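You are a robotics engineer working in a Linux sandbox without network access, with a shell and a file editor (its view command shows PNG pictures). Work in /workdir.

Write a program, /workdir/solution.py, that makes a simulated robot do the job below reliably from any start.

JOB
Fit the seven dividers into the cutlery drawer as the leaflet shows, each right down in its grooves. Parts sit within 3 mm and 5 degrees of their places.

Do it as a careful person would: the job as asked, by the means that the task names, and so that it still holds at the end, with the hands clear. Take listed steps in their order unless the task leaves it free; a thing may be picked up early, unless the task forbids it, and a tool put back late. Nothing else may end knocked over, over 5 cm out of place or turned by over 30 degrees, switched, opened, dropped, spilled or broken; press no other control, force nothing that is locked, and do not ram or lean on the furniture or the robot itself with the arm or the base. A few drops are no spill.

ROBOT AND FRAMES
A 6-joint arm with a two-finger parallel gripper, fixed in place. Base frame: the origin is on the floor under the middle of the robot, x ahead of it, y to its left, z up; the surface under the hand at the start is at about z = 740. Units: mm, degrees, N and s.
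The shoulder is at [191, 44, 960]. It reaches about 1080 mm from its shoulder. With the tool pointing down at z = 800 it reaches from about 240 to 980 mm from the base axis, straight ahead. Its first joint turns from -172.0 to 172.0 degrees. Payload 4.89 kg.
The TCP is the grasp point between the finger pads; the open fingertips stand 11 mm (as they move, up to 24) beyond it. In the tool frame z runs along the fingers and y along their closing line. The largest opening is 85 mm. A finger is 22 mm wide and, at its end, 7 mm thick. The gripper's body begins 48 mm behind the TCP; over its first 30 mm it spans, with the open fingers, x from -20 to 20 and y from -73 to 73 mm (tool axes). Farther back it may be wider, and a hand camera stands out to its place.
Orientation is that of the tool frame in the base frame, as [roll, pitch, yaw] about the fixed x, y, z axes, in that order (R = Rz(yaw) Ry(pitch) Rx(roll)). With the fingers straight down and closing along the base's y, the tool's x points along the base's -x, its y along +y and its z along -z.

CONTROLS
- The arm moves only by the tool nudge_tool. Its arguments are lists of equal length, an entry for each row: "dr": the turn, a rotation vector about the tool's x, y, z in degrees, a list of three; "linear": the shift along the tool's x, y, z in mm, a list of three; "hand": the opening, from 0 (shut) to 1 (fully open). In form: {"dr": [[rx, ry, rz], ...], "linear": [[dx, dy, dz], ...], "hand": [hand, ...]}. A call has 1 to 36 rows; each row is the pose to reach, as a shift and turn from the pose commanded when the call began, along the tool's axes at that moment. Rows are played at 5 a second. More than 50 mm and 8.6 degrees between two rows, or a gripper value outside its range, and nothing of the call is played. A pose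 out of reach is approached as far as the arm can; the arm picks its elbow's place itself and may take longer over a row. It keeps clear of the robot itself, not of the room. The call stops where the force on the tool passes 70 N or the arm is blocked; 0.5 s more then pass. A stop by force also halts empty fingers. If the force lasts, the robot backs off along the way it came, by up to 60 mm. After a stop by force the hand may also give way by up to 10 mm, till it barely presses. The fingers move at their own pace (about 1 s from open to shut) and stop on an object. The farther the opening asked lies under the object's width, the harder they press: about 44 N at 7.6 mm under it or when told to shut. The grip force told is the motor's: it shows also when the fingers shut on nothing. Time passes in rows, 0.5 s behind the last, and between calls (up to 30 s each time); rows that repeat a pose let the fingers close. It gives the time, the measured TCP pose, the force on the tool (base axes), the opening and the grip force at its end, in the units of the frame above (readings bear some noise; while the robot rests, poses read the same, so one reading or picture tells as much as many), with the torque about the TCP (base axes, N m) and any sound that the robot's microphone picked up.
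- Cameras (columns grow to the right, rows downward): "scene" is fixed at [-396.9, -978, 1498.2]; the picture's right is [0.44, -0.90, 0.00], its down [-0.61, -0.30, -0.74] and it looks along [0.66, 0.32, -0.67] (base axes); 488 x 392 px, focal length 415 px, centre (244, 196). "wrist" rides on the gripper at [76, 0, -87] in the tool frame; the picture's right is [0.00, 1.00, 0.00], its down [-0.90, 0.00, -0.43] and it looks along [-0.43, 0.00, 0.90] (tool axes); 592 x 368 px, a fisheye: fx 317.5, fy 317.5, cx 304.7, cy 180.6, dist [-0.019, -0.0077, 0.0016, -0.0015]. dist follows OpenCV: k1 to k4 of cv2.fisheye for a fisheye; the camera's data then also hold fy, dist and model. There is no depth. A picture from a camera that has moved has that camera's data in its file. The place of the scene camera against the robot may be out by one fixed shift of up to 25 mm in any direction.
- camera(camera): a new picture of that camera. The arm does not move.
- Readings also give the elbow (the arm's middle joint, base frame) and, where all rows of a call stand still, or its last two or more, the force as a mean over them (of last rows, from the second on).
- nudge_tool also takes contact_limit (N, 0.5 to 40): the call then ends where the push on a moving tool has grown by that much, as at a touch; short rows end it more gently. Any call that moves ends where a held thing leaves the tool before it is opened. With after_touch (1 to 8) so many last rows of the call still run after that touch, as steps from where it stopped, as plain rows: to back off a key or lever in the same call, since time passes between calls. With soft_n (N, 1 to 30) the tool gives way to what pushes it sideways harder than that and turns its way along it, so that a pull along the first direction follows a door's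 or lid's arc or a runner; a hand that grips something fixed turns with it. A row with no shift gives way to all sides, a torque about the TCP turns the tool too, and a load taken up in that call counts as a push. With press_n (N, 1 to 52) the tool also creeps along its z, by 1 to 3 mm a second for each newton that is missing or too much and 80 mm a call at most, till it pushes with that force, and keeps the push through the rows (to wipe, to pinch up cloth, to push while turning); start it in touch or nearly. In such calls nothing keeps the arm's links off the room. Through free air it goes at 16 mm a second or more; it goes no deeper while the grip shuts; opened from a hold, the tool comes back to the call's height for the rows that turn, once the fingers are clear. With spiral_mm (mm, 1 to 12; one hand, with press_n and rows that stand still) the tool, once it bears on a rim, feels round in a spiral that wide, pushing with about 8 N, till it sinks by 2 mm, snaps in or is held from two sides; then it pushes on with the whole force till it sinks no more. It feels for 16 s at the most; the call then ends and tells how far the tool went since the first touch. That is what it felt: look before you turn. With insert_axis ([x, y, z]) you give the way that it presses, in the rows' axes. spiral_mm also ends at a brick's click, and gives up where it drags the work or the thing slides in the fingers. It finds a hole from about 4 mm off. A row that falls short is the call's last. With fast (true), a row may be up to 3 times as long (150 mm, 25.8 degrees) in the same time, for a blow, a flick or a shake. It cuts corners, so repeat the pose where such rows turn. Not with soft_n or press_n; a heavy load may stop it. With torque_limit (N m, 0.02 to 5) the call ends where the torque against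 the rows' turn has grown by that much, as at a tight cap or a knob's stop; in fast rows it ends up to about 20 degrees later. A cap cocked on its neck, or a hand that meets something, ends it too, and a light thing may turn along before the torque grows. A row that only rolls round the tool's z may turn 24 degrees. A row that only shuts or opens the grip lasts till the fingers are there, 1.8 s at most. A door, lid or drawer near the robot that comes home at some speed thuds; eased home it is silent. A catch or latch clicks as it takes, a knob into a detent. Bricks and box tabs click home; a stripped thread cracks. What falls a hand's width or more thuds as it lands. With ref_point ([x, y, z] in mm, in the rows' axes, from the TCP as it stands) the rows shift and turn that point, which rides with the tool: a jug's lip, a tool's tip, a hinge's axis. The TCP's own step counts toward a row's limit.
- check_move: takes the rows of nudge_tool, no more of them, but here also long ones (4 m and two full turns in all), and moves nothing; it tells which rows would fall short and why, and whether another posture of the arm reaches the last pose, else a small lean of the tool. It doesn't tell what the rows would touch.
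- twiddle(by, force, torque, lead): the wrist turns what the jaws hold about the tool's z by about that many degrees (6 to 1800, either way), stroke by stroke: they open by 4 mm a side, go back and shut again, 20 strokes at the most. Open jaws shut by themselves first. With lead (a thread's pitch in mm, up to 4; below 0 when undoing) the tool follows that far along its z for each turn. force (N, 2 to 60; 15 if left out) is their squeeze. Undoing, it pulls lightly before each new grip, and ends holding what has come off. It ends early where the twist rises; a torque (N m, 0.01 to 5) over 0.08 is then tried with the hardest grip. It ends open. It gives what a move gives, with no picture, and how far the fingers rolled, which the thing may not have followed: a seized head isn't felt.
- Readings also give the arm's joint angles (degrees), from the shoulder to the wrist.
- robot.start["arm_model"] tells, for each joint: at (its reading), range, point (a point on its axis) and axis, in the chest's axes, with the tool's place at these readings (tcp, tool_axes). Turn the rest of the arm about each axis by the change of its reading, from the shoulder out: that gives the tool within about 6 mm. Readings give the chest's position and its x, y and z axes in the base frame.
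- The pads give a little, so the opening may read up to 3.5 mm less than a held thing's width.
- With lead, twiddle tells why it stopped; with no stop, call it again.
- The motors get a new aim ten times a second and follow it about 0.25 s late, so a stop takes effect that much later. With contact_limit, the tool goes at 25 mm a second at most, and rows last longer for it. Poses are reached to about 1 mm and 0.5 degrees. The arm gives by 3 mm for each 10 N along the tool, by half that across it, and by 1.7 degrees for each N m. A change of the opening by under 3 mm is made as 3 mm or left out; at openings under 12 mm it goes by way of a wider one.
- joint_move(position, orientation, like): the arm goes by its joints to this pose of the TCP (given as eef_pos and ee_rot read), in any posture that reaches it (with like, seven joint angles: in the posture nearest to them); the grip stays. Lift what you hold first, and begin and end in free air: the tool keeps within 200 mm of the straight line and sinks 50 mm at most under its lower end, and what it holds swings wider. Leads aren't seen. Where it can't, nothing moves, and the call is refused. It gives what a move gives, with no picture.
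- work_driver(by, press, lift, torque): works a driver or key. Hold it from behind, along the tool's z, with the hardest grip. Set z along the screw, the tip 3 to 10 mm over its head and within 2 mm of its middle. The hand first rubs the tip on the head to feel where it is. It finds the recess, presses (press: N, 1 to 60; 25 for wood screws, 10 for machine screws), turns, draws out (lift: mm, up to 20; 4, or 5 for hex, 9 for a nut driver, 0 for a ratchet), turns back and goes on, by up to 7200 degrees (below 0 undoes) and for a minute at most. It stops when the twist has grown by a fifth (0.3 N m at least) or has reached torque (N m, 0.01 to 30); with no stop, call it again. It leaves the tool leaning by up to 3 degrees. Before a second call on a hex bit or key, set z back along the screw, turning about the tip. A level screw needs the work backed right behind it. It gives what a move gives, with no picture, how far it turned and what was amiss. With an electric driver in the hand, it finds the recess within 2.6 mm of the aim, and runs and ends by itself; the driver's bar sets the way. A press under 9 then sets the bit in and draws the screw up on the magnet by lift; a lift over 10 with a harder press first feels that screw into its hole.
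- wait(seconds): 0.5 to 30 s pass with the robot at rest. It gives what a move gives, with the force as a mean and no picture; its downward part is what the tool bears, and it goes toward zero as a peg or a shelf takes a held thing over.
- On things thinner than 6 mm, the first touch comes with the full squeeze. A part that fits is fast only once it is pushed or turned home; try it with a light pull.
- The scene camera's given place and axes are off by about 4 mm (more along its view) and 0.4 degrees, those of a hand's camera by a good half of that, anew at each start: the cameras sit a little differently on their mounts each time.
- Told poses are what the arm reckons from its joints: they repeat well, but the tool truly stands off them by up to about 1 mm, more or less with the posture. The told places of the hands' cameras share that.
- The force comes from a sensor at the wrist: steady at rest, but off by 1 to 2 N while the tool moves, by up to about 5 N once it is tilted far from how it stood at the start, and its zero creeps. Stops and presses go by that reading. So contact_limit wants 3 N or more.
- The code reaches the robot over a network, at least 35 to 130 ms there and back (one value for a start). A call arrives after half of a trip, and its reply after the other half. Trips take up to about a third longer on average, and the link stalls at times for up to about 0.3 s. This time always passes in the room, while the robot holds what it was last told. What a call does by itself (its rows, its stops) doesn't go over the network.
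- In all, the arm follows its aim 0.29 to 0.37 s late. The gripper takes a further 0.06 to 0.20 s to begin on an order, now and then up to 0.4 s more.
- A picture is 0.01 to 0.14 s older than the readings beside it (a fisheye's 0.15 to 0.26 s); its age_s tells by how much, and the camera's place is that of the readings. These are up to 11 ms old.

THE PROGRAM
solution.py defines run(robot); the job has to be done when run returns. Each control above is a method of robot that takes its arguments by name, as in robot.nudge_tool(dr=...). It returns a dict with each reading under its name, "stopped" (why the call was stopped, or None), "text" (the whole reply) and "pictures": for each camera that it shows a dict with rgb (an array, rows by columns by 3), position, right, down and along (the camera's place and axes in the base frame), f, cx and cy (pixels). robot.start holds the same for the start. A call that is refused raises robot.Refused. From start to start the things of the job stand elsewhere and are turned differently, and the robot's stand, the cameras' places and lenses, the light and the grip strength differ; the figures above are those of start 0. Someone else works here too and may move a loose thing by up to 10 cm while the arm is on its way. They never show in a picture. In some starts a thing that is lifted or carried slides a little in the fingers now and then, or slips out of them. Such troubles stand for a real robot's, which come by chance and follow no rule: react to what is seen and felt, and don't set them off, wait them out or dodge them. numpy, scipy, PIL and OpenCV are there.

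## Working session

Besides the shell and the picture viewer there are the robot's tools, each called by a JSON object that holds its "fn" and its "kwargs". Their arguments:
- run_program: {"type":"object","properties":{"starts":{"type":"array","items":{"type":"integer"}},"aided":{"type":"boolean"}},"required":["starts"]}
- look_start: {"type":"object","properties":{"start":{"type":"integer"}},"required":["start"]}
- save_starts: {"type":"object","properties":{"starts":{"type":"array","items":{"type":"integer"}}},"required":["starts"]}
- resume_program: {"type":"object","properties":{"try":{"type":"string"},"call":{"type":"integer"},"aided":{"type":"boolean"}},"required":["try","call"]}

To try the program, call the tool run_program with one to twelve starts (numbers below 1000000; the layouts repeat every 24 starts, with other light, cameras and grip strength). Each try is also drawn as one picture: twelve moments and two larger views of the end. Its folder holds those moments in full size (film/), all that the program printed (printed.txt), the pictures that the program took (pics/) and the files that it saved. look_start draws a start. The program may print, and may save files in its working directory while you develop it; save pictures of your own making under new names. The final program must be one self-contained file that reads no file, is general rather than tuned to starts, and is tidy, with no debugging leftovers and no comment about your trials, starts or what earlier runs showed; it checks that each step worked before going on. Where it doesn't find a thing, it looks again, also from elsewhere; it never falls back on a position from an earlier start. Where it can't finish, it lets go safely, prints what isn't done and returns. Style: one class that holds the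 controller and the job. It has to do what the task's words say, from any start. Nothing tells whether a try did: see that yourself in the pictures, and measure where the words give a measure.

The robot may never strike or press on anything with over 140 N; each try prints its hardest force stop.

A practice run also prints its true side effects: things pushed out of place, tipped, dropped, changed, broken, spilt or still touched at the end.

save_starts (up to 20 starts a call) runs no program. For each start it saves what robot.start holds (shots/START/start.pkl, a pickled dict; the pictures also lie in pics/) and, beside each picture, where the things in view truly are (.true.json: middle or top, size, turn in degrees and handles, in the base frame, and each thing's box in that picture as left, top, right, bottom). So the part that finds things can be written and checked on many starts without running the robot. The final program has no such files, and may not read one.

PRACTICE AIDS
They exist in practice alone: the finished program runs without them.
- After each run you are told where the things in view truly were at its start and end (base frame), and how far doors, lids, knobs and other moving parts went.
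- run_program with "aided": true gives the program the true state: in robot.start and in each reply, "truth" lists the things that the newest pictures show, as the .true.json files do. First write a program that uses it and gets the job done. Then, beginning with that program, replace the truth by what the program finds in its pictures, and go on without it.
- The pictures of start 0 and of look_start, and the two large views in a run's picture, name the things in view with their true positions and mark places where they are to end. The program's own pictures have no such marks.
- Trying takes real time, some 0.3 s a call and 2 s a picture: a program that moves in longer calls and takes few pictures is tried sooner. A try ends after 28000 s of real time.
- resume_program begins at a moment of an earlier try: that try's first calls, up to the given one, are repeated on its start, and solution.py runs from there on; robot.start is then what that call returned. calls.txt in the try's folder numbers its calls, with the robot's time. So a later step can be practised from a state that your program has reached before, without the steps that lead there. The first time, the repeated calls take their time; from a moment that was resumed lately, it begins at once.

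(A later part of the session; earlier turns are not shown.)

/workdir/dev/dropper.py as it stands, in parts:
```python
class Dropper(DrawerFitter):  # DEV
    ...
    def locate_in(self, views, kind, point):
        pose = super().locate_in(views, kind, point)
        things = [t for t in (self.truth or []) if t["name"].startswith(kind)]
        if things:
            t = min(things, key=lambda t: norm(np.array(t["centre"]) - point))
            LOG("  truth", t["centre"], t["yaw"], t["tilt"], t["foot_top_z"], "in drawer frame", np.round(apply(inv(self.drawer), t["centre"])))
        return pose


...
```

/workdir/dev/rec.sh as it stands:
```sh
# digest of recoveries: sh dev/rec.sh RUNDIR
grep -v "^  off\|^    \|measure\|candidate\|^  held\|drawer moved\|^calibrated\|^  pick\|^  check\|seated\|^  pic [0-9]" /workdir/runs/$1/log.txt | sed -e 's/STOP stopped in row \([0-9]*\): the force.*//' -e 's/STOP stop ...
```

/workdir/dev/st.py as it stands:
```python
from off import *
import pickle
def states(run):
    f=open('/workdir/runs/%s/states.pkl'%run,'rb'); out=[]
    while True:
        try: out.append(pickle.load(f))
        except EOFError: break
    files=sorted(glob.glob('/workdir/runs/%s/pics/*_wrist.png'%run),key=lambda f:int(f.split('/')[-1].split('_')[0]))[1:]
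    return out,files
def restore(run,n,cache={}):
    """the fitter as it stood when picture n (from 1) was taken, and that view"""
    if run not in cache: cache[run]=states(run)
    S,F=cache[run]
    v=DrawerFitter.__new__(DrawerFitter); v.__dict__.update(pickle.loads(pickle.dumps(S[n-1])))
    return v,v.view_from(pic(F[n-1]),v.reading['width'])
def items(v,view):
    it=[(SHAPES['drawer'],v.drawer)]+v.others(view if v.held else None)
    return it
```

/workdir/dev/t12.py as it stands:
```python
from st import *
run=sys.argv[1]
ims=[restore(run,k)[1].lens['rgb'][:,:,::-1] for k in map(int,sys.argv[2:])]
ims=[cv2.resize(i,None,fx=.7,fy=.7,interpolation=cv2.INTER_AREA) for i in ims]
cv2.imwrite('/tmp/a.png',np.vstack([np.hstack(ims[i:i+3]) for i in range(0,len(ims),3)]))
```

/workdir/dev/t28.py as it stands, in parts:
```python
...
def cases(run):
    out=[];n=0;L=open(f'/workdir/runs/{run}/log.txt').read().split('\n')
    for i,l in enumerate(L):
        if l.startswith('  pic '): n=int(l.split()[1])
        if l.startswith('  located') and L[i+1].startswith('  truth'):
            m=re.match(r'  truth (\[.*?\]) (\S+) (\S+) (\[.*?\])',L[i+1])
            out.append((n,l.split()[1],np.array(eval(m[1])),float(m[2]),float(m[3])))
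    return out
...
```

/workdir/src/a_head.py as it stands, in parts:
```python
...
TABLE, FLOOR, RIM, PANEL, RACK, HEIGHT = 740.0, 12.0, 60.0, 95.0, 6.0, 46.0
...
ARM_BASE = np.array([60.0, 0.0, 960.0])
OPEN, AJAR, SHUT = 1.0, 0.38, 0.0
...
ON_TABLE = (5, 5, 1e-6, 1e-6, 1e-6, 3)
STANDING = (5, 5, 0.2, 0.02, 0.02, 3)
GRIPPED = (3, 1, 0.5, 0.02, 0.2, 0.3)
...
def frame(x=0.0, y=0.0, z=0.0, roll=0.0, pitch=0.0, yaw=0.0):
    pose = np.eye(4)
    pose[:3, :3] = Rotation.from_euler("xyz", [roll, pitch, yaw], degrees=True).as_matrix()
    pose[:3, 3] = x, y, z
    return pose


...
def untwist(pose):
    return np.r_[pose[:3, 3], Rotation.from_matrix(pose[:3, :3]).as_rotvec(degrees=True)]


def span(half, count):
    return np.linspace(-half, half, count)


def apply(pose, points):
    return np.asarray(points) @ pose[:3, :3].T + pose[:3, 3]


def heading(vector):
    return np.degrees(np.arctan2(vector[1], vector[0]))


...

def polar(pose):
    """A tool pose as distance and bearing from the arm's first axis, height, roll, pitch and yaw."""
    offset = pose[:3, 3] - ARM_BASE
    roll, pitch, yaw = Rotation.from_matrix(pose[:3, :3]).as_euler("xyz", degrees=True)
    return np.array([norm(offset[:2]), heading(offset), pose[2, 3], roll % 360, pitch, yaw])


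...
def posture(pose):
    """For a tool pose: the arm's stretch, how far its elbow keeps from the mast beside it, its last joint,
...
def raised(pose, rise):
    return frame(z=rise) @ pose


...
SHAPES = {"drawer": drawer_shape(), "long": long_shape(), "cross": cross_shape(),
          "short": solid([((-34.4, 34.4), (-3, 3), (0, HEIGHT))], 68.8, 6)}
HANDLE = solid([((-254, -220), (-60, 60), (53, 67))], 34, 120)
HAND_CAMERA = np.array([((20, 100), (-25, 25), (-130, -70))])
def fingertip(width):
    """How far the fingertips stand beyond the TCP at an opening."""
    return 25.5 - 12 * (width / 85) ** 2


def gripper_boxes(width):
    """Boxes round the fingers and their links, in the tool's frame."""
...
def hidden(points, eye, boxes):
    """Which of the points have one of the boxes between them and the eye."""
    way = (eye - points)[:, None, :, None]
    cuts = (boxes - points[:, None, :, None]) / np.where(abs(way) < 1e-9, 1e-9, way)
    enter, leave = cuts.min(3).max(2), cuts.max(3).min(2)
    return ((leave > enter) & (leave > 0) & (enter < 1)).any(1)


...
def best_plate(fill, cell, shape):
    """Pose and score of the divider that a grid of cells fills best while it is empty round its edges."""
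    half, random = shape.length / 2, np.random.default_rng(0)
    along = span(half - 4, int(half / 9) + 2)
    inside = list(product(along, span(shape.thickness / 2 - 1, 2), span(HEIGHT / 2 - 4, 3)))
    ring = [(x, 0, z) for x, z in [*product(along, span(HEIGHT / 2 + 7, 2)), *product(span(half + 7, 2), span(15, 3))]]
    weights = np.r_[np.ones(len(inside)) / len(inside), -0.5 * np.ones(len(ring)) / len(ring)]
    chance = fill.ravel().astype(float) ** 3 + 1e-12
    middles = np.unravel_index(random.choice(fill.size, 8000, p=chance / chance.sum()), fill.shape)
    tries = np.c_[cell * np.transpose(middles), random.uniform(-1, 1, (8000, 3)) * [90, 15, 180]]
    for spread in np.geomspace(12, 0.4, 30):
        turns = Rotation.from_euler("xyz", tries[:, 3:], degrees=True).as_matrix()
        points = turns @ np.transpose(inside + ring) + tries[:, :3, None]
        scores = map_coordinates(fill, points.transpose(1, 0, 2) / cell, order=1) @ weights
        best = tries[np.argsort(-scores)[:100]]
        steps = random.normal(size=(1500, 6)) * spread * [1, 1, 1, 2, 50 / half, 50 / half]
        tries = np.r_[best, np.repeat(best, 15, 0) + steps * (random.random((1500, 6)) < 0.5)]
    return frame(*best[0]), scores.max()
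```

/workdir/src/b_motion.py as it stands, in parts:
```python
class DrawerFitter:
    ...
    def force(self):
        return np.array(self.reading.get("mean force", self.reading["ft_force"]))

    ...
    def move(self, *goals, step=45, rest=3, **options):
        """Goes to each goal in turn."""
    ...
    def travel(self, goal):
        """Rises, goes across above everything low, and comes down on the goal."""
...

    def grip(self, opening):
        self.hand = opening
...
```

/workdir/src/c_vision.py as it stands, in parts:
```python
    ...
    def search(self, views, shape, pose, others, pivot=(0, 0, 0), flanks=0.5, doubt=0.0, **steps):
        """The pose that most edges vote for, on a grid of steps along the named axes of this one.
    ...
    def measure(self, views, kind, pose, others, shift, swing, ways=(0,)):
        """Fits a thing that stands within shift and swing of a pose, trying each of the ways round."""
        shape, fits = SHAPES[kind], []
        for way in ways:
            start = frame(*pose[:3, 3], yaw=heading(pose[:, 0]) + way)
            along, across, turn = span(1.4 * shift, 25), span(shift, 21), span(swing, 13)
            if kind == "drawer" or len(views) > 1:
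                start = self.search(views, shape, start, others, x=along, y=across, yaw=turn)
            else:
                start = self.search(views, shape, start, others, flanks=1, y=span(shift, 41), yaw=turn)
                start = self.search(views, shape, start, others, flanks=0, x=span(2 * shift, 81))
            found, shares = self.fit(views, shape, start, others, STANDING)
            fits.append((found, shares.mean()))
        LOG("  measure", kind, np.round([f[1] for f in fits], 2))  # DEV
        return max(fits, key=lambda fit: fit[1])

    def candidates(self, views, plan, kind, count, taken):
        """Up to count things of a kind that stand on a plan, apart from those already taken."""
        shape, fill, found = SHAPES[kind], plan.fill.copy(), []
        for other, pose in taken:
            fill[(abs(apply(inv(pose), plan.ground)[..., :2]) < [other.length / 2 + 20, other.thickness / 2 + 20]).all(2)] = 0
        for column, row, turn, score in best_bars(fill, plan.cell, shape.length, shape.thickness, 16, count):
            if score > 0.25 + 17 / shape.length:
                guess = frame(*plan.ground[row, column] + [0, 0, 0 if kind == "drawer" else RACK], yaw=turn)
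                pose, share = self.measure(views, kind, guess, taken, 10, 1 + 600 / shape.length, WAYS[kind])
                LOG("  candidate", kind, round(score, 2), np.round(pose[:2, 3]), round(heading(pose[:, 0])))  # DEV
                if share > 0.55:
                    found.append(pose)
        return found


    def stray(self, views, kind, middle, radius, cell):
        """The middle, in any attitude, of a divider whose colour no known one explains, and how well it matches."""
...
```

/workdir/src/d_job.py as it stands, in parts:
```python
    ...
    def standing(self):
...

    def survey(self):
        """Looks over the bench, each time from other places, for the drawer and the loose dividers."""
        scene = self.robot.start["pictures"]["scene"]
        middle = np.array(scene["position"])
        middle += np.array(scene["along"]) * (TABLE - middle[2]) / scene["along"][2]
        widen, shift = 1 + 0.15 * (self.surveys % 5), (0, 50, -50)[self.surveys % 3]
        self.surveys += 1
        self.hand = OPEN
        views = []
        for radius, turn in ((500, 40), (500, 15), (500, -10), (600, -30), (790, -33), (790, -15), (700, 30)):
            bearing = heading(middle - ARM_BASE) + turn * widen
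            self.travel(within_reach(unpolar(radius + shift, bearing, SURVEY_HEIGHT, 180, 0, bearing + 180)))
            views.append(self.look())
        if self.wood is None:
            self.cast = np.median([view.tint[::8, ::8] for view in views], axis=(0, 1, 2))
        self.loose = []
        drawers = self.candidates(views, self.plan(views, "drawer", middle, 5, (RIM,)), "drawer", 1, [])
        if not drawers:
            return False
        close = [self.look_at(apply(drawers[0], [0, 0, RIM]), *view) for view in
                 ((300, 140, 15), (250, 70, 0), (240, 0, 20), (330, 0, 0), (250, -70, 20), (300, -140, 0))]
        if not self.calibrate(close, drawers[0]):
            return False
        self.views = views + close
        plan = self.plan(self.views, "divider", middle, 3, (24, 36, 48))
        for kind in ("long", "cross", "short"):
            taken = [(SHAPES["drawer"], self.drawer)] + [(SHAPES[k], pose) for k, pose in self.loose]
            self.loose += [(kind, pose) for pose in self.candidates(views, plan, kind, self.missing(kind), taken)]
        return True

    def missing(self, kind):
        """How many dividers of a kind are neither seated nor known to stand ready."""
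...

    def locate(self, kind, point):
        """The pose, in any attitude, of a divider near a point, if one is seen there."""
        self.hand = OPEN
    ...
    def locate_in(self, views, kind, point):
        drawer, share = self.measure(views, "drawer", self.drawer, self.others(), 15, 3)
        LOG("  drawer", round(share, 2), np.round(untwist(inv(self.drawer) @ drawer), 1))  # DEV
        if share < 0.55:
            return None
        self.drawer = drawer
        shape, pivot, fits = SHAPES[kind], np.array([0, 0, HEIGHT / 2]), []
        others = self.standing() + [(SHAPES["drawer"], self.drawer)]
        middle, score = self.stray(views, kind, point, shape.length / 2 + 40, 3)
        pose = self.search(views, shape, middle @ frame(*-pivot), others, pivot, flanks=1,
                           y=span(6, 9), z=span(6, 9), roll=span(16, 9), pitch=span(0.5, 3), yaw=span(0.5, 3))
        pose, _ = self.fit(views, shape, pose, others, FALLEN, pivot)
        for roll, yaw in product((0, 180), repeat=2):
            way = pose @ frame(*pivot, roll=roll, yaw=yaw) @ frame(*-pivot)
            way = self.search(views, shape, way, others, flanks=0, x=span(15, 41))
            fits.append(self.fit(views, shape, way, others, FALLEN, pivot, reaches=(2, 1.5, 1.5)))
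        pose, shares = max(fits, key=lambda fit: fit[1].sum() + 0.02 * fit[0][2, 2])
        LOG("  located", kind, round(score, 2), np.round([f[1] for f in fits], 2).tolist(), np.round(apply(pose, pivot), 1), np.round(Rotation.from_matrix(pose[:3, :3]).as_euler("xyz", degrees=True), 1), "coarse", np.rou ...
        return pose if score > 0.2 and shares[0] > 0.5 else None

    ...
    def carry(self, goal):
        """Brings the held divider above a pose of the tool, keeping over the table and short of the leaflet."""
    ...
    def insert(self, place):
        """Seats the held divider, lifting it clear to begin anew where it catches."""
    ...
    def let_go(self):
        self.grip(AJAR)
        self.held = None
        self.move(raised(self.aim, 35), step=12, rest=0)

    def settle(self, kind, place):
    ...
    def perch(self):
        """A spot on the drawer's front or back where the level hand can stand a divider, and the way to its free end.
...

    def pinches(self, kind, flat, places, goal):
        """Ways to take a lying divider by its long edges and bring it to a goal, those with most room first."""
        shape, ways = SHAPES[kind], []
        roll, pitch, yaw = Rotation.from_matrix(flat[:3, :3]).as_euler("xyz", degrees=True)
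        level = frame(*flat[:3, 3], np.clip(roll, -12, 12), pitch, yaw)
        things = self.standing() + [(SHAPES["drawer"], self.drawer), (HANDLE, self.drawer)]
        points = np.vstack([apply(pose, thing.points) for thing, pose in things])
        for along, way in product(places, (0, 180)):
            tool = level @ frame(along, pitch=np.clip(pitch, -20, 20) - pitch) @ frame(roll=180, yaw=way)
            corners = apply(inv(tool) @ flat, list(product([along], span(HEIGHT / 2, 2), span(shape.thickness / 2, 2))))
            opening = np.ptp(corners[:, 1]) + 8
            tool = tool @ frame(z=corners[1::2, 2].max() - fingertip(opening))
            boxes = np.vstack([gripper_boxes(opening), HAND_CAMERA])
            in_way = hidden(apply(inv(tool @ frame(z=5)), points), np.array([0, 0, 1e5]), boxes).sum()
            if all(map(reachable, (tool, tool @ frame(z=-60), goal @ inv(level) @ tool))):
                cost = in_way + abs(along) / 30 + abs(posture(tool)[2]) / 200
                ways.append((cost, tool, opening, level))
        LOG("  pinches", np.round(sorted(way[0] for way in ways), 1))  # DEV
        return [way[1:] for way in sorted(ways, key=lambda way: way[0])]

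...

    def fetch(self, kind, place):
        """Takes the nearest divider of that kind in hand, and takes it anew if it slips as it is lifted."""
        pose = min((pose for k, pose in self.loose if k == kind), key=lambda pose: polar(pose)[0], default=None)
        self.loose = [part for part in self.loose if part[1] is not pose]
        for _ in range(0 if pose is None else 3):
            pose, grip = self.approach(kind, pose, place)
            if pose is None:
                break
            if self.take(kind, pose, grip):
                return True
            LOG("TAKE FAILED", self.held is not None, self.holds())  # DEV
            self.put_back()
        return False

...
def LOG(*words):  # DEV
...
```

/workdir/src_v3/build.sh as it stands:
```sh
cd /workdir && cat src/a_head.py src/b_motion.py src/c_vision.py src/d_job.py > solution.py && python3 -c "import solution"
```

```bash
cd /workdir && for s in 0 4; do echo "#### $s"; sh dev/rec.sh 023_start$s | grep -v "^ drawer\|^AGAIN" | sed -e 's/ in drawer frame//' | awk '/pinch depth/{printf "%s ", $3; next} {print}' | head -150; done
```

```text
#### 0
===== long 0 36.67 53.3
DROP at 12 of 21
RECOVER long [ 334. -712. 789.] [83. 45. 49.]
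 located long 0.65 [ 333.7 -716. 789.6] [-81.8 -9. -96.8] 
 truth [333.0, -717.0, 790.0] -97.0 82 [752.0, 829.0] [87. 47. 50.]
 pinches [0.1 0.8 0.9 0.9 1.7 1.7 1.7 1.8 2.5 2.5 2.6 2.6 3.3 3.3 3.4 3.4 4.1 4.2]
16.4  pinched 46.0 16.3 [-0.56 -0.19 0.42]
 set down [-0.8 0.4 0.1 -0.2 -0.1 0.2] 45.5 [-0.2 0.1 -0.6]
 located long 0.67 [ 443.4 -415.8 839.2] [-90. 0. -41.5] 
 truth [443.0, -417.0, 840.0] -41.0 90 [835.0, 845.0] [-211. -68. 101.]
 pinches [1. 1.7]
15.7  pinched 46.0 15.5 [-0.39 -0.21 0.22]
 set down [ 0.1 0.4 -0.3 -0. -0.1 -0.1] 46.0 [ 0.8 -4.4 -0.2]
 located long 0.41 [ 406.2 -384.3 857.2] [ -0.6 0. -41.5] 
 truth [406.0, -385.0, 858.0] -42.0 0 [835.0, 881.0] [-210. -117. 119.]
===== long 0 -36.67 408.0
DROP at 5 of 21
RECOVER long [ 178. -829. 761.] [275. 3. 21.]
 located long 0.7 [ 175.4 -827.5 762.1] [-90.1 0. -46.8] 
 truth [175.0, -829.0, 763.0] -47.0 90 [758.0, 768.0] [276. 2. 24.]
 pinches [0.2 0.7 1. 1.1 1.5 1.5 1.9 1.9 2.3 2.4 2.7 2.7 3.2 3.2 3.6 4. ]
16.8  pinched 45.5 16.6 [-0.14 -0.38 0.22]
 set down [-0.5 0.2 0.1 -0. -0.1 -0.1] 45.5 [-0.1 -0.4 -0.7]
 located long 0.69 [ 442.4 -414.3 839.7] [-90.2 -0.1 -40.8] 
 truth [442.0, -416.0, 840.0] -41.0 90 [835.0, 845.0] [-211. -69. 100.]
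 pinches [1. 1.7]
16.1  pinched 46.0 16.0 [-0.24 -0.13 0.73]
 set down [ 0.7 -0. -0.1 -0.1 -0.2 -0.4] 46.0 [ 0.9 -4.2 0.5]
 located long 0.44 [ 406.2 -383.2 857.1] [ 0.9 0. -41. ] 
 truth [406.0, -385.0, 858.0] -41.0 0 [835.0, 881.0] [-210. -117. 118.]
INSERT FAILED
===== cross 70.0 0 842.6
DROP at 15 of 20
RECOVER cross [ 305. -676. 805.] [75. -1. 65.]
 located cross 0.61 [ 301.9 -673. 801. ] [-90.8 0.9 -45.2] 
 truth [302.0, -674.0, 802.0] -41.0 90 [797.0, 806.0] [75. -5. 62.]
 pinches [0.2 0.7 1. 1. 1.5 1.5 1.7 1.8 2.3 2.3 2.5 2.6 3.1 3.1 3.3 3.4 3.9 3.9]
15.8  pinched 45.5 15.6 [-0.05 -0.72 0.47]
 set down [ 0.6 0.2 0.4 -0.2 -0.1 0. ] 45.5 [ 0.6 -1. 0.6]
 located cross 0.65 [ 440.7 -413.4 837.8] [-90.4 0.1 -40.7] 
 truth [441.0, -415.0, 838.0] -134.0 90 [835.0, 841.0] [-211. -71. 98.]
 pinches [1. 1.7]
15.9  pinched 46.0 15.7 [-0.1 -0.68 0.54]
 set down [-0.7 0.8 -0.2 0.2 -0.2 -0.2] 45.5 [ 0.9 -4.6 0.7]
 located cross 0.35 [ 407. -384.6 857.7] [ -0.3 0. 139.1] 
 truth [407.0, -386.0, 858.0] -131.0 0 [835.0, 881.0] [-210. -115. 118.]
===== short -130 73.6 1171.9
DROP at 5 of 18
RECOVER short [ 550. -315. 770.] [-358. -54. 30.]
 located short 0.5 [ 552. -316.7 768.2] [ 0.5 0.2 -26.7] 
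 truth [552.0, -318.0, 769.0] -117.0 0 [746.0, 792.0] [-357. -51. 29.]
===== short -10 73.6 1359.0
TAKE FAILED True False
RECOVER short [ 564. -300. 759.] [-378. -54. 19.]
 located short 0.88 [ 563.4 -299.5 759.2] [ 89.3 -18.6 158.2] 
 truth [563.0, -301.0, 760.0] -25.0 89 [746.0, 774.0] [-377. -54. 20.]
 pinches [0.1 0.3 0.3 0.5 0.5 0.7 0.7 0.8 0.8 1. 1. 1.2 1.2 1.4 1.4 1.6 6.8 7.6]
11.9  pinched 46.0 10.7 [ 0.86 -1.3 1.87]
 set down [ 0.3 -0.5 -0.2 -0.2 0. -0. ] 46.0 [ 0.1 -0.7 1.5]
 located short 0.73 [ 440.2 -415.1 837.8] [-90.1 0.1 -41.4] 
 truth [440.0, -416.0, 838.0] -131.0 90 [835.0, 841.0] [-210. -71. 98.]
 pinches [1. 1.7]
15.7  pinched 46.0 15.4 [-0.13 -0.62 1.6 ]
 set down [-0.2 0.5 -0.3 0. -0.4 -0.2] 46.0 [ 1. -4.2 0.1]
 located short 0.39 [ 406.2 -384.6 857.3] [ -0.5 -0. -41. ] 
 truth [406.0, -386.0, 858.0] -131.0 0 [835.0, 881.0] [-210. -116. 119.]
DROP at 3 of 16
RECOVER short [ 412. -385. 857.] [-215. -112. 117.]
 located short 0.37 [ 411.8 -385.5 857.4] [ -0.2 0.2 -41.2] 
 truth [412.0, -386.0, 858.0] -131.0 1 [835.0, 881.0] [-213. -112. 118.]
===== short -70 0 1795.5
DROP at 16 of 19
RECOVER short [ 405. -571. 784.] [-69. 5. 45.]
 located short 0.67 [ 411.3 -566.4 771.6] [174.2 85.8 138.7] 
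 truth [408.0, -574.0, 779.0] 139.0 90 [752.0, 805.0] [-70. 9. 39.]
RECOVER short [ 406. -570. 785.] [-71. 5. 45.]
 located short 0.76 [ 409.1 -572.9 778.1] [-89.8 44.3 138.9] 
 truth [408.0, -574.0, 779.0] 139.0 90 [752.0, 805.0] [-70. 9. 39.]
 pinches [ 0.2 0.3 0.3 0.5 0.5 0.7 0.9 0.9 1.1 1.1 6.7 6.9 7.3 7.5
 9.7 10.3 46.9 47.5]
15.6  pinched 45.5 15.4 [-0.9 -0.97 0.27]
 set down [ 0.2 -0.4 0. 0. -0.1 -0.3] 45.5 [-0.7 -1.3 0.7]
 located short 0.78 [ 441.5 -415.1 837.5] [ 89.8 -0.2 139.1] 
 truth [441.0, -416.0, 838.0] -130.0 90 [835.0, 841.0] [-210. -70. 99.]
 pinches [1. 1.7]
15.8  pinched 46.0 15.6 [-0.55 -0.93 -0.32]
 set down [-0.4 1.1 0.7 -0.3 -0.3 -0.5] 46.0 [ 1. -4.9 0.8]
 located short 0.45 [ 407.1 -384. 857.6] [ 0.7 -0.2 138.4] 
 truth [407.0, -385.0, 858.0] -132.0 180 [835.0, 881.0] [-211. -116. 119.]
===== short -130 -73.6 2230.7
DROP at 5 of 17
RECOVER short [ 566. -417. 741.] [-292. 25. 1.]
 located short 0.77 [ 566.5 -415.9 742.6] [ 89.9 -0.4 -29.3] 
 truth [566.0, -417.0, 743.0] 151.0 90 [740.0, 746.0] [-292. 25. 3.]
 pinches [42.9 43.5 47.7 48.4 50.1 50.8 51.3 52. 55.5 56.2 56.5 57.2 58.9 59.5
 59.7 60.3 62.3 63. ]
-12.7 -13.5 -13.7 -15.5 -17.5 -16.9  located short 0.77 [ 566.5 -415.9 742.2] [ 89.7 0.4 150.7] 
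 truth [566.0, -417.0, 743.0] 151.0 90 [740.0, 746.0] [-292. 25. 3.]
 pinches [44.9 45.5 49.7 50.4 52.1 52.8 53.3 54. 57.5 58.2 58.5 58.9 59.2 59.5
 59.7 60.3 64.3 65. ]
-13.7 -13.8 -15.6 -14.6 -18.8 -18.2  located short 0.76 [ 566.5 -416. 742.6] [ 89.9 -0.3 -29.3] 
 truth [566.0, -417.0, 743.0] 151.0 90 [740.0, 746.0] [-292. 25. 3.]
 pinches [41.9 42.5 46.7 47.4 49.1 49.8 50.3 51. 54.5 55.2 55.5 56.2 58.9 59.5
 59.7 60.3 61.3 62. ]
-13.0 -13.1 -14.1 -15.4 -17.4 -17.5  located short 0.76 [ 566.6 -415.9 742.4] [-90. -0.3 -29.3] 
 truth [566.0, -417.0, 743.0] 151.0 90 [740.0, 746.0] [-292. 25. 3.]
 pinches [41.9 42.5 46.7 47.4 49.1 49.8 50.3 51. 54.5 55.2 55.5 56.2 58.9 59.5
 59.7 60.3 61.3 62. ]
-13.3 -13.2 -15.1 -13.7 -18.6 -17.3  located short 0.77 [ 566.5 -415.9 742.3] [ 89.8 0.6 150.6] 
 truth [566.0, -417.0, 743.0] 151.0 90 [740.0, 746.0] [-292. 25. 3.]
 pinches [42.9 43.5 47.7 48.4 51.3 52. 52.1 52.8 55.5 56.2 57.5 57.7 58.2 58.3
 58.9 59.5 62.3 63. ]
-13.6 -13.6 -15.3 -15.6 -19.2 -18.7  located short 0.77 [ 566.5 -415.9 742.6] [-89.9 0.2 150.6] 
 truth [566.0, -417.0, 743.0] 151.0 90 [740.0, 746.0] [-292. 25. 3.]
 pinches [40.9 41.5 46.7 47.4 49.1 49.8 50.3 51. 54.5 54.5 55.2 55.2 56.9 57.5
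 59.7 60.3 61.3 62. ]
-13.1 -12.7 -13.9 -14.9 -17.6 -17.1 RECOVER short [ 566. -412. 753.] [-295. 22. 13.]
 located short 0.78 [ 566.6 -415.7 742.4] [-89.3 0.6 150.7] 
 truth [566.0, -417.0, 743.0] 151.0 90 [740.0, 746.0] [-292. 25. 3.]
 pinches [37.9 38.5 43.7 44.4 47.1 47.3 47.8 48. 51.5 52.2 52.5 53.2 56.7 57.3
 57.3 58. 58.9 59.5]
-12.3 -12.5 -13.8 -12.8 -16.5 -17.1  located short 0.77 [ 566.5 -415.9 742.4] [ 89.8 -0.6 -29.1] 
 truth [566.0, -417.0, 743.0] 151.0 90 [740.0, 746.0] [-292. 25. 3.]
 pinches [41.9 42.5 46.7 47.4 50.3 51. 51.1 51.8 54.5 55.2 56.5 57.2 58.7 58.9
 59.3 59.5 61.3 62. ]
-13.1 -12.9 -14.8 -13.7 -18.4 -17.9  located short 0.77 [ 566.5 -415.8 742.2] [ 89.8 -0.2 -29.1] 
 truth [566.0, -417.0, 743.0] 151.0 90 [740.0, 746.0] [-292. 25. 3.]
 pinches [39.9 40.5 46.7 47.4 50.3 51. 51.1 51.8 54.5 54.5 55.2 55.2 55.9 56.5
 59.7 60.3 61.3 62. ]
-13.6 -13.0 -14.5 -14.7 -18.5 -18.4  located short 0.77 [ 566.5 -415.8 742.3] [ 89.6 -0.6 -29.1] 
 truth [566.0, -417.0, 743.0] 151.0 90 [740.0, 746.0] [-292. 25. 3.]
 pinches [41.9 42.5 46.7 47.4 50.1 50.3 50.8 51. 54.5 55.2 56.5 57.2 58.9 59.5
 59.7 60.3 61.3 62. ]
-13.3 -12.5 -14.1 -15.5 -16.1 -18.3  located short 0.76 [ 566.5 -415.8 742.4] [-89.8 0.3 150.8] 
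 truth [566.0, -417.0, 743.0] 151.0 90 [740.0, 746.0] [-292. 25. 3.]
 pinches [41.9 42.5 46.7 47.4 49.1 49.8 50.3 51. 54.5 54.5 55.2 55.2 58.9 59.5
 59.7 60.3 61.3 62. ]
-12.9 -13.3 -14.6 -14.1 -17.8 -17.4  located short 0.78 [ 566.5 -415.8 742.5] [ 89.8 -0.4 -29. ] 
 truth [566.0, -417.0, 743.0] 151.0 90 [740.0, 746.0] [-292. 25. 3.]
 pinches [41.9 42.5 46.7 47.4 49.1 49.8 50.3 51. 54.5 54.5 55.2 55.2 57.9 58.5
 59.7 60.3 61.3 62. ]
-12.5 -13.2 -13.8 -14.9 -17.6 -17.5 #### 4
===== long 0 36.67 54.3
DROP at 18 of 24
RECOVER long [ 228. -561. 819.] [-43. 9. 79.]
 located long 0.41 [ 226.3 -561.3 819.8] [-8.9 13.7 28.1] 
 truth [227.0, -563.0, 820.0] 28.0 16 [752.0, 888.0] [-45. 9. 80.]
 pinches [0.4 0.5 1.2 1.2 1.3 1.4 2. 2.1 2.2 2.2 2.9 3. 3.8 3.8]
15.8  pinched 9.7 15.8 [0.67 0.22 0.25]
 set down [ -0.5 -0.2 -31.8 -0. -0.1 -0.2] 9.7 [0.46 2.51 7.09]
 located long 0.43 [ 64. -632.7 858.2] [ -0.4 0.1 -45.6] 
 truth [65.0, -634.0, 858.0] -46.0 0 [835.0, 881.0] [-211. 68. 118.]
===== long 0 -36.67 352.5
DROP at 11 of 24
RECOVER long [ 81. -783. 757.] [-302. -50. 17.]
 located long 0.69 [ 84.2 -782.9 758.5] [ 89.9 3.9 -23.5] 
 truth [85.0, -784.0, 758.0] -24.0 90 [740.0, 776.0] [-300. -54. 18.]
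 pinches [ 2.9 3. 3.7 3.8 5.1 5.2 11.2 11.4 17.4 17.5 22. 22.2 36.2 36.4]
15.9  pinched 46.1 15.7 [0.01 0.24 0.31]
 set down [ 0.3 0.3 -0.2 -0.3 -0.1 -0.1] 46.1 [0.1 0.3 0.4]
 located long 0.62 [ 62.6 -630.6 840. ] [ 8.970e+01 -1.000e-01 1.335e+02] 
 truth [63.0, -632.0, 840.0] 133.0 90 [835.0, 845.0] [-211. 71. 100.]
 pinches [1.2 1.5]
15.3  pinched 45.7 15.2 [-0.13 0.44 1.89]
 set down [ 0.5 0.5 0.2 -0.3 -0.1 -0.2] 46.1 [-2.1 -2.4 1.1]
 located long 0.43 [ 34.8 -594.6 858.2] [ 5.000e-01 -1.000e-01 1.361e+02] 
 truth [35.0, -596.0, 858.0] 136.0 0 [835.0, 881.0] [-207. 117. 118.]
===== cross 70.0 0 713.0
DROP at 18 of 29
RECOVER cross [ 238. -636. 825.] [-88. -52. 85.]
 located cross 0.46 [ 236.2 -635.5 822.2] [ 0.3 0.7 133.4] 
 truth [237.0, -637.0, 822.0] -137.0 1 [798.0, 847.0] [-88. -52. 82.]
===== short -130 73.6 913.5
DROP at 7 of 25
RECOVER short [266. 221. 875.] [522. 550. 135.]
STOP None 0.1 | joint angles: [29.1, -46.7, 0.0, 131.7, 99.4, 95.6, 19.4] | elbow: [-214.3, -144.0, 1251.1] | out of reach, approa
 located short 0.0 [272. 116.5 870.5] [ 0.4 11.6 -4. ] 
 truth [435.0, -209.0, 769.0] -154.0 0 [746.0, 792.0] [350. 124. 29.]
RECOVER short [ 380. -289. 740.] [254. 102. 0.]
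 located short 0.84 [ 379.1 -288.7 747. ] [ 80.4 0.9 119.7] 
 truth [380.0, -290.0, 747.0] -154.0 81 [740.0, 754.0] [254. 101. 7.]
 pinches [ 1.8 13.6 18.4 23.2 29. 32.2 35.4 64.6 64.8]
-3.3 4.9  pinched 46.1 3.7 [-0.75 0.02 3.14]
 set down [ 2. -0.8 -0.2 -0.2 0.1 0.1] 46.1 [0. 0.1 0.9]
 located short 0.69 [ 62.4 -631.9 838.3] [-89.6 -0.1 -46.3] 
 truth [63.0, -633.0, 838.0] 44.0 90 [835.0, 841.0] [-212. 70. 98.]
 pinches [1.2 1.5]
15.7  pinched 45.7 15.5 [0.01 0.19 0.33]
 set down [ 0.3 0.8 0.2 0.1 -0.3 -0.3] 45.7 [-2.9 -2.7 1. ]
 located short 0.52 [ 32. -598.1 858.4] [ 0.3 -0. 133.4] 
 truth [33.0, -600.0, 858.0] -137.0 0 [835.0, 881.0] [-212. 115. 118.]
===== short -10 73.6 1356.3
DROP at 8 of 17
RECOVER short [ 30. -599. 857.] [-213. 118. 117.]
 located short 0.58 [ 31.9 -597.8 858.3] [ -0.5 -0. -46.5] 
 truth [33.0, -600.0, 858.0] -137.0 0 [835.0, 881.0] [-212. 115. 118.]
RECOVER short [ 331. -468. 786.] [95. 6. 46.]
 located short 0.63 [ 329.3 -467.5 775. ] [97.4 69.9 34.5] 
 truth [331.0, -465.0, 779.0] 133.0 90 [752.0, 805.0] [98. 8. 39.]
```

```bash
cd /workdir && grep -n "STOP" runs/023_start4/log.txt | grep -v "changed by as much" | cut -c1-200; grep -B22 -A3 "INSERT FAILED" runs/023_start0/log.txt | grep -v "^  off" | cut -c1-150
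```

```text
123:STOP stopped in row 6: the force on the tool passed its limit at 70 N (the readings are from after the stop); the commanded pose is now the measured one es: [-101.8, 28.3, 0.0, 98.1, 126.3, 90.0, 
514:STOP None  0.1 | joint angles: [29.1, -46.7, 0.0, 131.7, 99.4, 95.6, 19.4] | elbow: [-214.3, -144.0, 1251.1] | out of reach, approached as far as the arm can: row 2 (row 2: the arm would meet the 
     41 0 F [-2.   0.1  5.1] T [-0.03  0.29 -0.19] at [-1.3  0.4 43.4]
     41 1.0 F [ 0.8 -0.4  4.7] T [-0.02  0.42 -0.17] at [-1.3  0.5 42.5]
     41 1.8 F [ 0.5 -0.1  1.4] T [ 0.02  0.27 -0.12] at [-1.2  0.8 41.6]
     41 2.6 F [0.3 0.5 0.8] T [-0.08  0.17 -0.1 ] at [-1.  -0.1 40.8]
     38 0 F [-0.9 -0.7  6.7] T [-0.12  0.24 -0.09] at [-1.1  0.  40.6]
     38 1.0 F [-0.5 -0.7  5.2] T [-0.1   0.33 -0.13] at [-1.1  0.1 40.2]
     38 1.8 F [0.1 0.4 1.3] T [-0.06  0.27 -0.13] at [-1.7  0.3 37.9]
     38 2.6 F [-0.3 -0.3  0.5] T [ 0.02  0.08 -0.05] at [-1.3  0.1 37.4]
     32 0 F [0.5 0.2 2.9] T [-0.06  0.49 -0.06] at [-1.5  0.2 32.3]
     32 1.0 F [0.2 0.3 1.4] T [-0.03  0.31 -0.11] at [-1.3  0.6 32.5]
     26 0 F [-2.7  0.6  6. ] T [-0.03  0.55 -0.14] at [-2.5  0.3 27.9]
     26 1.0 F [-2.3  0.5  1.7] T [-0.04  0.24 -0.08] at [-2.5  0.5 25.9]
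     23 0 F [-1.3 -0.3  4.5] T [-0.02  0.48 -0.08] at [-2.9  0.4 24.6]
     23 1.0 F [-0.1  0.2  1.1] T [-0.04  0.24 -0.08] at [-3.3 -0.  23.2]
     20 0 F [-0.2 -0.9  6.6] T [-0.06  0.37 -0.06] at [-3.2  0.1 22.5]
     20 1.0 F [-0.9 -1.7  8. ] T [-0.05  0.29 -0.08] at [-2.8  0.  22.4]
     20 1.8 F [0.6 1.3 5.1] T [-0.03  0.14 -0.15] at [-2.7  0.6 22.4]
     20 2.6 F [0.1 1.7 5.4] T [-0.01  0.12 -0.14] at [-2.9  1.2 22.4]
     14 0 F [-1.8 -0.7 18.3] T [-0.16  0.2  -0.15] at [-2.8  1.2 22.4]
     14 1.0 F [-1.6 -1.  18.5] T [-0.12  0.17 -0.15] at [-2.8  1.1 22.4]
     14 1.8 F [ 2.   0.7 17.8] T [-0.12  0.18 -0.13] at [-2.8  1.2 22.4]
     14 2.6 F [-1.5 -1.3 18.4] T [-0.12  0.18 -0.13] at [-2.7  1.1 22.4]
INSERT FAILED
  pic 98
  held 0.73 0.9 [ 0.63 -0.01  0.46 -0.    7.44 -0.04] 9.9
```

```bash
cd /workdir && grep -B48 "INSERT FAILED" runs/023_start0/log.txt | grep -v "^  pic [0-9]" | cut -c1-150 | head -24; grep -c "INSERT FAILED" runs/02[01]_*/log.txt | grep -v ":0"; grep -h "^     [0-9]* [12]\.[0-9] F" runs/02[01]_*/log.txt | wc -l;  grep -h "seated" runs/02[01]_*/log.txt | wc -l
```

```text
  measure long [0.77 0.56]
  pick long [-0.  -0.5  0.1 -0.9 -0.  -0.1] grip 10.0 [526. -48. 877. 179.  -0. 139.]
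  off [ 0.14  0.24 -0.35  0.13  0.12  0.05]
  held 0.75 0.5 [ 1.16  1.23 -0.01 -0.   -0.02  0.13] 9.9
  off [0.29 0.64 0.15 0.13 0.12 0.05]
  held 0.71 0.78 [-0.52  0.08  0.88 -0.   -0.1   0.07] 9.9
  off [-0.    0.37 -1.09  0.22  0.25  0.05]
  held 0.72 0.8 [ 0.09 -0.13  0.04  0.   -0.16  0.  ] 9.9
  measure drawer [0.91]
  drawer moved [-0.28 -0.07  0.12  0.   -0.    0.13]
  off [ 0.8   0.45 -0.2   0.01  0.31 -0.15]
  held 0.71 0.76 [ 0.03  0.04  0.04  0.   -0.11  0.05] 9.9
  measure drawer [0.93]
  drawer moved [ 0.12 -0.61  0.18  0.    0.   -0.06]
     51 0 F [-0.2 -0.4 -0. ] T [ 0.02  0.03 -0.01] at [-0.4 -0.2 50.4]
     49 0 F [-0.1 -0.3  0.1] T [-0.04  0.05 -0.02] at [-0.5 -0.1 48.6]
     47 0 F [-1.5 -0.2  1.3] T [-0.08 -0.1  -0.03] at [-0.6 -0.1 47. ]
     47 1.0 F [-2.6 -1.   0.2] T [-0.06 -0.01 -0.15] at [-1.1  0.3 46.7]
     45 0 F [1.2 0.4 0.5] T [-0.04  0.12 -0.1 ] at [-1.2 -0.3 45.6]
     43 0 F [2.2 0.4 2.1] T [-0.06  0.44 -0.06] at [-1.2  0.  43.8]
     43 1.0 F [0.2 1.2 1.9] T [-0.    0.3  -0.09] at [-1.2  0.2 43.6]
     43 1.8 F [1.7 0.4 0.9] T [-0.01  0.31 -0.13] at [-1.3  0.4 43.5]
     41 0 F [-2.   0.1  5.1] T [-0.03  0.29 -0.19] at [-1.3  0.4 43.4]
     41 1.0 F [ 0.8 -0.4  4.7] T [-0.02  0.42 -0.17] at [-1.3  0.5 42.5]
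runs/020_start120/log.txt:3
runs/021_start132/log.txt:2
runs/021_start133/log.txt:1
188
162
```

```bash
cd /workdir && python3 - <<'E'
a=open('src/a_head.py').read()
a=a.replace("STANDING = (5, 5, 0.2, 0.02, 0.02, 3)","STANDING = (5, 5, 0.2, 1e-6, 1e-6, 3)")
a=a.replace("random.uniform(-1, 1, (8000, 3)) * [90, 15, 180]]","random.uniform(-1, 1, (8000, 3)) * [90, 2500 / half, 180]]")
a=a.replace("[1, 1, 1, 2, 50 / half, 50 / half]","[1, 1, 1, 2, 70 / half, 70 / half]")
a=a.replace('''def polar(pose):
    """A tool pose as distance and bearing from the arm's first axis, height, roll, pitch and yaw."""
    offset = pose[:3, 3] - ARM_BASE
    roll, pitch, yaw = Rotation.from_matrix(pose[:3, :3]).as_euler("xyz", degrees=True)
''','''def angles(pose):
    return Rotation.from_matrix(pose[:3, :3]).as_euler("xyz", degrees=True)


def polar(pose):
    """A tool pose as distance and bearing from the arm's first axis, height, roll, pitch and yaw."""
    offset = pose[:3, 3] - ARM_BASE
    roll, pitch, yaw = angles(pose)
''')
open('src/a_head.py','w').write(a)
c=open('src/c_vision.py').read()
c=c.replace('''            start = frame(*pose[:3, 3], yaw=heading(pose[:, 0]) + way)
''','''            start = pose @ frame(yaw=way)
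''')
c=c.replace("if share > 0.55:\n                    found",'if kind == "drawer" or share > 0.55:\n                    found')
open('src/c_vision.py','w').write(c)
b=open('src/b_motion.py').read()
b=b.replace("        self.held = None\n        self.surveys","        self.held = None\n        self.released_at = None\n        self.surveys")
open('src/b_motion.py','w').write(b)
d=open('src/d_job.py').read()
d=d.replace('''            self.loose += [(kind, pose) for pose in self.candidates(views, plan, kind, self.missing(kind), taken)]
''','''            found = self.candidates(views, plan, kind, self.missing(kind), taken)
            self.loose += [(kind, pose) for pose in sorted(found, key=lambda pose: polar(pose)[0])]
''')
d=d.replace('''        """Takes the nearest divider of that kind in hand, and takes it anew if it slips as it is lifted."""
        pose = min((pose for k, pose in self.loose if k == kind), key=lambda pose: polar(pose)[0], default=None)
        self.loose = [part for part in self.loose if part[1] is not pose]
        for _ in range(0 if pose is None else 3):''','''        """Takes the next divider of that kind in hand, and takes it anew if it slips as it is lifted."""
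        _, pose = self.loose.pop([part[0] for part in self.loose].index(kind))
        for _ in range(3):''')
d=d.replace('''        self.grip(AJAR)
        self.held = None
''','''        self.grip(AJAR)
        self.held, self.released_at = None, self.aim[:3, 3]
''')
old=d[d.index('    def pinches'):d.index('    def fetch')]
new='''    def pinches(self, kind, flat, grips, goal):
        """Ways to take a fallen divider by its edges and bring it to a goal, those with most room first.

        Each has the tool's pose with the fingertips level with the upper face, the opening, and the frame to carry.
        """
        shape, ways = SHAPES[kind], []
        roll, pitch, yaw = angles(flat)
        carried = frame(*flat[:3, 3], np.clip((roll + 45) % 90 - 45, -12, 12), pitch, yaw)
        things = self.standing() + [(SHAPES["drawer"], self.drawer), (HANDLE, self.drawer)]
        obstacles = np.vstack([apply(pose, thing.points) for thing, pose in things])
        for (x, y, turn), way in product(grips, (0, 180)):
            tool = carried @ frame(x, y, pitch=np.clip(pitch, -20, 20) - pitch) @ frame(roll=180, yaw=turn + way)
            edges = [span(shape.length / 2, 2), [y]] if turn else [[x], span(HEIGHT / 2, 2)]
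            corners = apply(inv(tool) @ flat, list(product(*edges, span(shape.thickness / 2, 2))))
            opening = np.ptp(corners[:, 1]) + 8
            tool = tool @ frame(z=min(10, corners[1::2, 2].max()) - fingertip(opening))
            hand = np.vstack([gripper_boxes(opening), HAND_CAMERA])
            in_way = hidden(apply(inv(tool @ frame(z=5)), obstacles), np.array([0, 0, 1e5]), hand).sum()
            if all(map(reachable, (tool, tool @ frame(z=-60), goal @ inv(carried) @ tool))):
                cost = in_way + np.hypot(x, y) / 30 + turn / 30 + abs(posture(tool)[2]) / 200
                ways.append((cost, tool, opening, carried))
        LOG("  pinches", np.round(sorted(way[0] for way in ways), 1)[:8])  # DEV
        return [way[1:] for way in sorted(ways, key=lambda way: way[0])]

    def pinch(self, tool, opening):
        """Feels its way down beside a fallen divider, and grips it if the fingertips get past its upper face."""
        self.hand = opening / 85
        if not self.travel(tool @ frame(z=-70)):
            return False
        if self.move(tool @ frame(z=-8), step=5, rest=0, contact_limit=5):
            self.move(tool @ frame(z=14), step=2, contact_limit=4)
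        depth = (inv(tool) @ self.tool())[2, 3]
        LOG("  pinch depth", round(depth, 1), self.force())  # DEV
        if depth > 1:
            self.grip(SHUT)
            LOG("  pinched", self.reading["width"], round(opening), round((inv(tool) @ self.tool())[2, 3], 1), self.force())  # DEV
            if self.reading["width"] > 2:
                return True
            self.grip(opening / 85)
        self.move(tool @ frame(z=-70), step=12)
        return False

    def shift(self, kind, carried, goal):
        """Brings a pinched divider to a goal, or back where it lay if that fails, and sets it down by touch."""
        self.held = SimpleNamespace(kind=kind, pose=inv(self.tool()) @ carried)
        end, gripped = goal @ inv(self.held.pose), self.aim
        arrived = self.move(raised(gripped, 50), step=5, contact_limit=8) and self.carry(end)
        if self.reading["width"] > 2:
            end = end if arrived else gripped
            if not arrived or self.move(raised(end, 40), step=20):
                self.move(raised(end, -8), step=2.5, contact_limit=4)
        LOG("  set down", arrived, np.round(untwist(inv(end) @ self.tool()), 1), self.reading["width"])  # DEV
        self.grip(max(58, self.reading["width"] + 10) / 85)
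        self.held, self.released_at = None, self.aim[:3, 3]
        self.move(self.aim @ frame(z=-45), step=9)
        return arrived

    def recover(self, kind):
        """Finds a divider that has fallen, lays it on the drawer's front, grips it anew and stands it up there."""
        shape, score = SHAPES[kind], 0
        if self.released_at is not None:
            middle, score = self.stray(self.views, kind, self.released_at, shape.length / 2 + 170, 5)
        if score < 0.15:
            middle, score = self.stray(self.views, kind, self.drawer[:3, 3], 600, 7)
        point = middle[:3, 3]
        LOG("RECOVER", kind, round(score, 2), np.round(point), np.round(apply(inv(self.drawer), point)))  # DEV
        for _ in range(6):
            pose = self.locate(kind, point) if polar(frame(*point))[0] > 350 else None
            if pose is not None and abs(angles(pose)[0]) < 15 and abs(angles(pose)[1]) < 25:
                self.loose.insert(0, (kind, pose))
                return
            spot, out = self.perch()
            if pose is None or spot is None:
                return
            # The divider's middle, with z out of its upper face and y towards its top edge.
            flat = pose @ frame(z=HEIGHT / 2, roll=90, yaw=180 * (pose[2, 1] > 0))
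            goal = spot @ frame(-47 * out, 0, shape.thickness / 2)
            grips = [(x, 0, 0) for x in span(min(shape.length / 2 - 12, 100), 9)]
            if norm(untwist(inv(goal) @ flat)) < 25:
                goal, grips = spot @ frame(z=HEIGHT / 2, roll=90), [(28 * out, 0, 0)]
            elif kind == "short" and abs(angles(flat)[1]) < 10:
                grips += [(0, y, 90) for y in span(12, 3)]
            point = flat[:3, 3]
            for tool, opening, carried in self.pinches(kind, flat, grips, goal)[:6]:
                if self.pinch(tool, opening):
                    point = goal[:3, 3] if self.shift(kind, carried, goal) else self.released_at * [1, 1, 0] + [0, 0, TABLE]
                    break
            else:
                return

'''
d=d.replace(old,new)
d=d.replace('''        pose = self.search(views, shape, middle @ frame(*-pivot), others, pivot, flanks=1,
                           y=span(6, 9), z=span(6, 9), roll=span(16, 9), pitch=span(0.5, 3), yaw=span(0.5, 3))
''','''        swing = span(300 / shape.length, 3)
        pose = self.search(views, shape, middle @ frame(*-pivot), others, pivot, flanks=1,
                           y=span(6, 9), z=span(6, 9), roll=span(16, 9), pitch=swing, yaw=swing)
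''')
d=d.replace('np.round(Rotation.from_matrix(pose[:3, :3]).as_euler("xyz", degrees=True), 1)','np.round(angles(pose), 1)').replace('np.round(Rotation.from_matrix(middle[:3, :3]).as_euler("xyz", degrees=True))','np.round(angles(middle))')
open('src/d_job.py','w').write(d)
E
sh src/build.sh; cd dev; python3 - <<'E'
from t28 import *
for r in ('023_start0','023_start4'): print([(c[0],c[1]) for c in cases(r)][:22])
E
```

```text
[(37, 'long'), (43, 'long'), (49, 'long'), (80, 'long'), (86, 'long'), (92, 'long'), (125, 'cross'), (131, 'cross'), (137, 'cross'), (168, 'short'), (198, 'short'), (204, 'short'), (210, 'short'), (234, 'short'), (265, 'short'), (286, 'short'), (292, 'short'), (298, 'short'), (329, 'short'), (335, 'short'), (341, 'short'), (347, 'short')]
[(37, 'long'), (43, 'long'), (74, 'long'), (80, 'long'), (86, 'long'), (117, 'cross'), (148, 'short'), (169, 'short'), (175, 'short'), (181, 'short'), (212, 'short'), (233, 'short')]
```

```bash
cd /workdir/dev; (python3 t28.py 023_start0:37,49,125,137,168,198,210,286,329,265 > /tmp/o1 2>&1 &  python3 t28.py 023_start1 023_start2 023_start4:37,74,117,169,175,233 > /tmp/o2 2>&1; wait); cat /tmp/o1 /tmp/o2 | cut -c1-220; python3 t12.py 023_start4 228 229 230 231 232 233
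```

```text
023_start0  37 long  true [ 333. -717.  790.] yaw  -97 tilt  82 | score 0.65 [0.82 0.46 0.72 0.47] err [ 0.7  1.  -0.4] rpy [-81.8  -9.  -96.8] coarse [ 2.  5. -1.] [-90. -10. -97.]  10s tilt 82
023_start0  49 long  true [ 406. -385.  858.] yaw  -42 tilt   0 | score 0.42 [0.84 0.48 0.82 0.4 ] err [ 0.2  0.7 -0.8] rpy [ -0.6   0.  -41.5] coarse [ 0. -1.  0.] [ -0.  -0. -41.]  8s tilt 1
023_start0 125 cross true [ 302. -674.  802.] yaw  -41 tilt  90 | score 0.61 [0.78 0.78 0.36 0.36] err [-0.1  1.  -1. ] rpy [ 90.8  -0.9 134.8] coarse [ 2.  0. -2.] [ 95.  -0. 135.]  5s tilt 91
023_start0 137 cross true [ 407. -386.  858.] yaw -131 tilt   0 | score 0.34 [0.85 0.85 0.45 0.45] err [ 0.   1.4 -0.6] rpy [  0.4   0.1 -40.9] coarse [0. 2. 1.] [ -6.   1. 139.]  5s tilt 0
023_start0 168 short true [ 552. -318.  769.] yaw -117 tilt   0 | score 0.50 [0.8 0.8 0.8 0.8] err [-0.1  1.2 -0.8] rpy [  0.5   0.2 -26.7] coarse [ 1.  1. -2.] [ -2.  -0. -27.]  2s tilt 1
023_start0 198 short true [ 563. -301.  760.] yaw  -25 tilt  89 | score 0.88 [0.74 0.74 0.74 0.74] err [ 0.4  1.5 -0.8] rpy [-89.4  18.6 -21.8] coarse [ 1.  2. -1.] [ 90. -17. 158.]  2s tilt 89
023_start0 210 short true [ 406. -386.  858.] yaw -131 tilt   0 | score 0.39 [0.88 0.88 0.88 0.89] err [ 0.3  1.4 -0.7] rpy [ -0.5  -0.1 -41.1] coarse [1. 3. 0.] [  0.   1. -41.]  2s tilt 0
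023_start0 265 short true [ 408. -574.  779.] yaw  139 tilt  90 | score 0.77 [0.78 0.78 0.78 0.78] err [ 1.1  1.  -1.3] rpy [ 89.3 -44.3 -40.5] coarse [-2.  4. -2.] [-90.  52. 139.]  2s tilt 89
023_start0 286 short true [ 408. -574.  779.] yaw  139 tilt  90 | score 0.76 [0.78 0.78 0.78 0.78] err [ 1.1  1.1 -0.9] rpy [-89.8  44.3 138.8] coarse [-2.  5. -3.] [ 89. -50. -40.]  2s tilt 90
023_start0 329 short true [ 566. -417.  743.] yaw  151 tilt  90 | score 0.76 [0.91 0.91 0.91 0.91] err [ 0.5  1.1 -0.4] rpy [ 89.9  -0.4 -29.3] coarse [ 2.  1. -1.] [ 90.  -0. 148.]  2s tilt 90
023_start1  37 long  true [ 239. -733.  801.] yaw -116 tilt   8 | score 0.53 [0.86 0.62 0.85 0.58] err [-0.2  1.4  0.1] rpy [  -1.7   -7.9 -115.4] coarse [ 2.  4. -5.] [ -15.   -8. -115.]  11s tilt 8
023_start1  69 long  true [ 240. -733.  801.] yaw -115 tilt   8 | score 0.54 [0.65 0.9  0.61 0.87] err [ 0.6  1.4 -0.3] rpy [  -1.8   -7.8 -115.4] coarse [ 2.  3. -5.] [16.  8. 65.]  10s tilt 8
023_start2  37 long  true [ 322. -609.  801.] yaw -126 tilt   8 | score 0.38 [0.85 0.52 0.81 0.45] err [ 1.3 -0.5 -0.5] rpy [  -2.1   -8.  -126.4] coarse [3. 0. 1.] [ -16.   -8. -126.]  10s tilt 8
023_start2  64 long  true [ 324. -610.  801.] yaw -126 tilt   8 | score 0.37 [0.5  0.84 0.45 0.8 ] err [ 1.3 -0.3 -0.3] rpy [  -1.9   -7.9 -126.2] coarse [4. 2. 2.] [15.  9. 54.]  10s tilt 8
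023_start4  37 long  true [ 227. -563.  820.] yaw   28 tilt  16 | score 0.41 [0.9  0.65 0.88 0.58] err [-0.7  1.7 -0.2] rpy [-8.9 13.7 28.1] coarse [ 7.  4. -9.] [ 8. 12. 28.]  11s tilt 16
023_start4  74 long  true [  85. -784.  758.] yaw  -24 tilt  90 | score 0.69 [0.81 0.54 0.9  0.54] err [-0.8  1.1  0.5] rpy [ 89.9   3.9 -23.5] coarse [ 2.  0. -1.] [-89.   4. -24.]  7s tilt 90
023_start4 117 cross true [ 237. -637.  822.] yaw -137 tilt   1 | score 0.49 [0.86 0.86 0.51 0.51] err [-0.8  1.5  0.2] rpy [ -0.3  -0.7 -46.6] coarse [-1.  3.  0.] [ -2.  -1. -47.]  5s tilt 1
023_start4 169 short true [ 380. -290.  747.] yaw -154 tilt  81 | score 0.84 [0.85 0.85 0.85 0.85] err [-0.9  1.3  0. ] rpy [ 80.4   0.9 119.7] coarse [ 0.  0. -2.] [-76.   3. -59.]  2s tilt 80
023_start4 175 short true [  63. -633.  838.] yaw   44 tilt  90 | score 0.70 [0.87 0.87 0.87 0.87] err [-0.6  1.1  0.3] rpy [-89.6  -0.1 -46.3] coarse [1. 2. 0.] [-90.  -0. -46.]  2s tilt 90
023_start4 233 short true [ 331. -465.  779.] yaw  133 tilt  90 | score 0.71 [0.62 0.63 0.62 0.62] err [-0.4 -1.2  1.1] rpy [-93.9 -50.4 137.1] coarse [2. 0. 0.] [ 79.  53. -49.]  2s tilt 93
```

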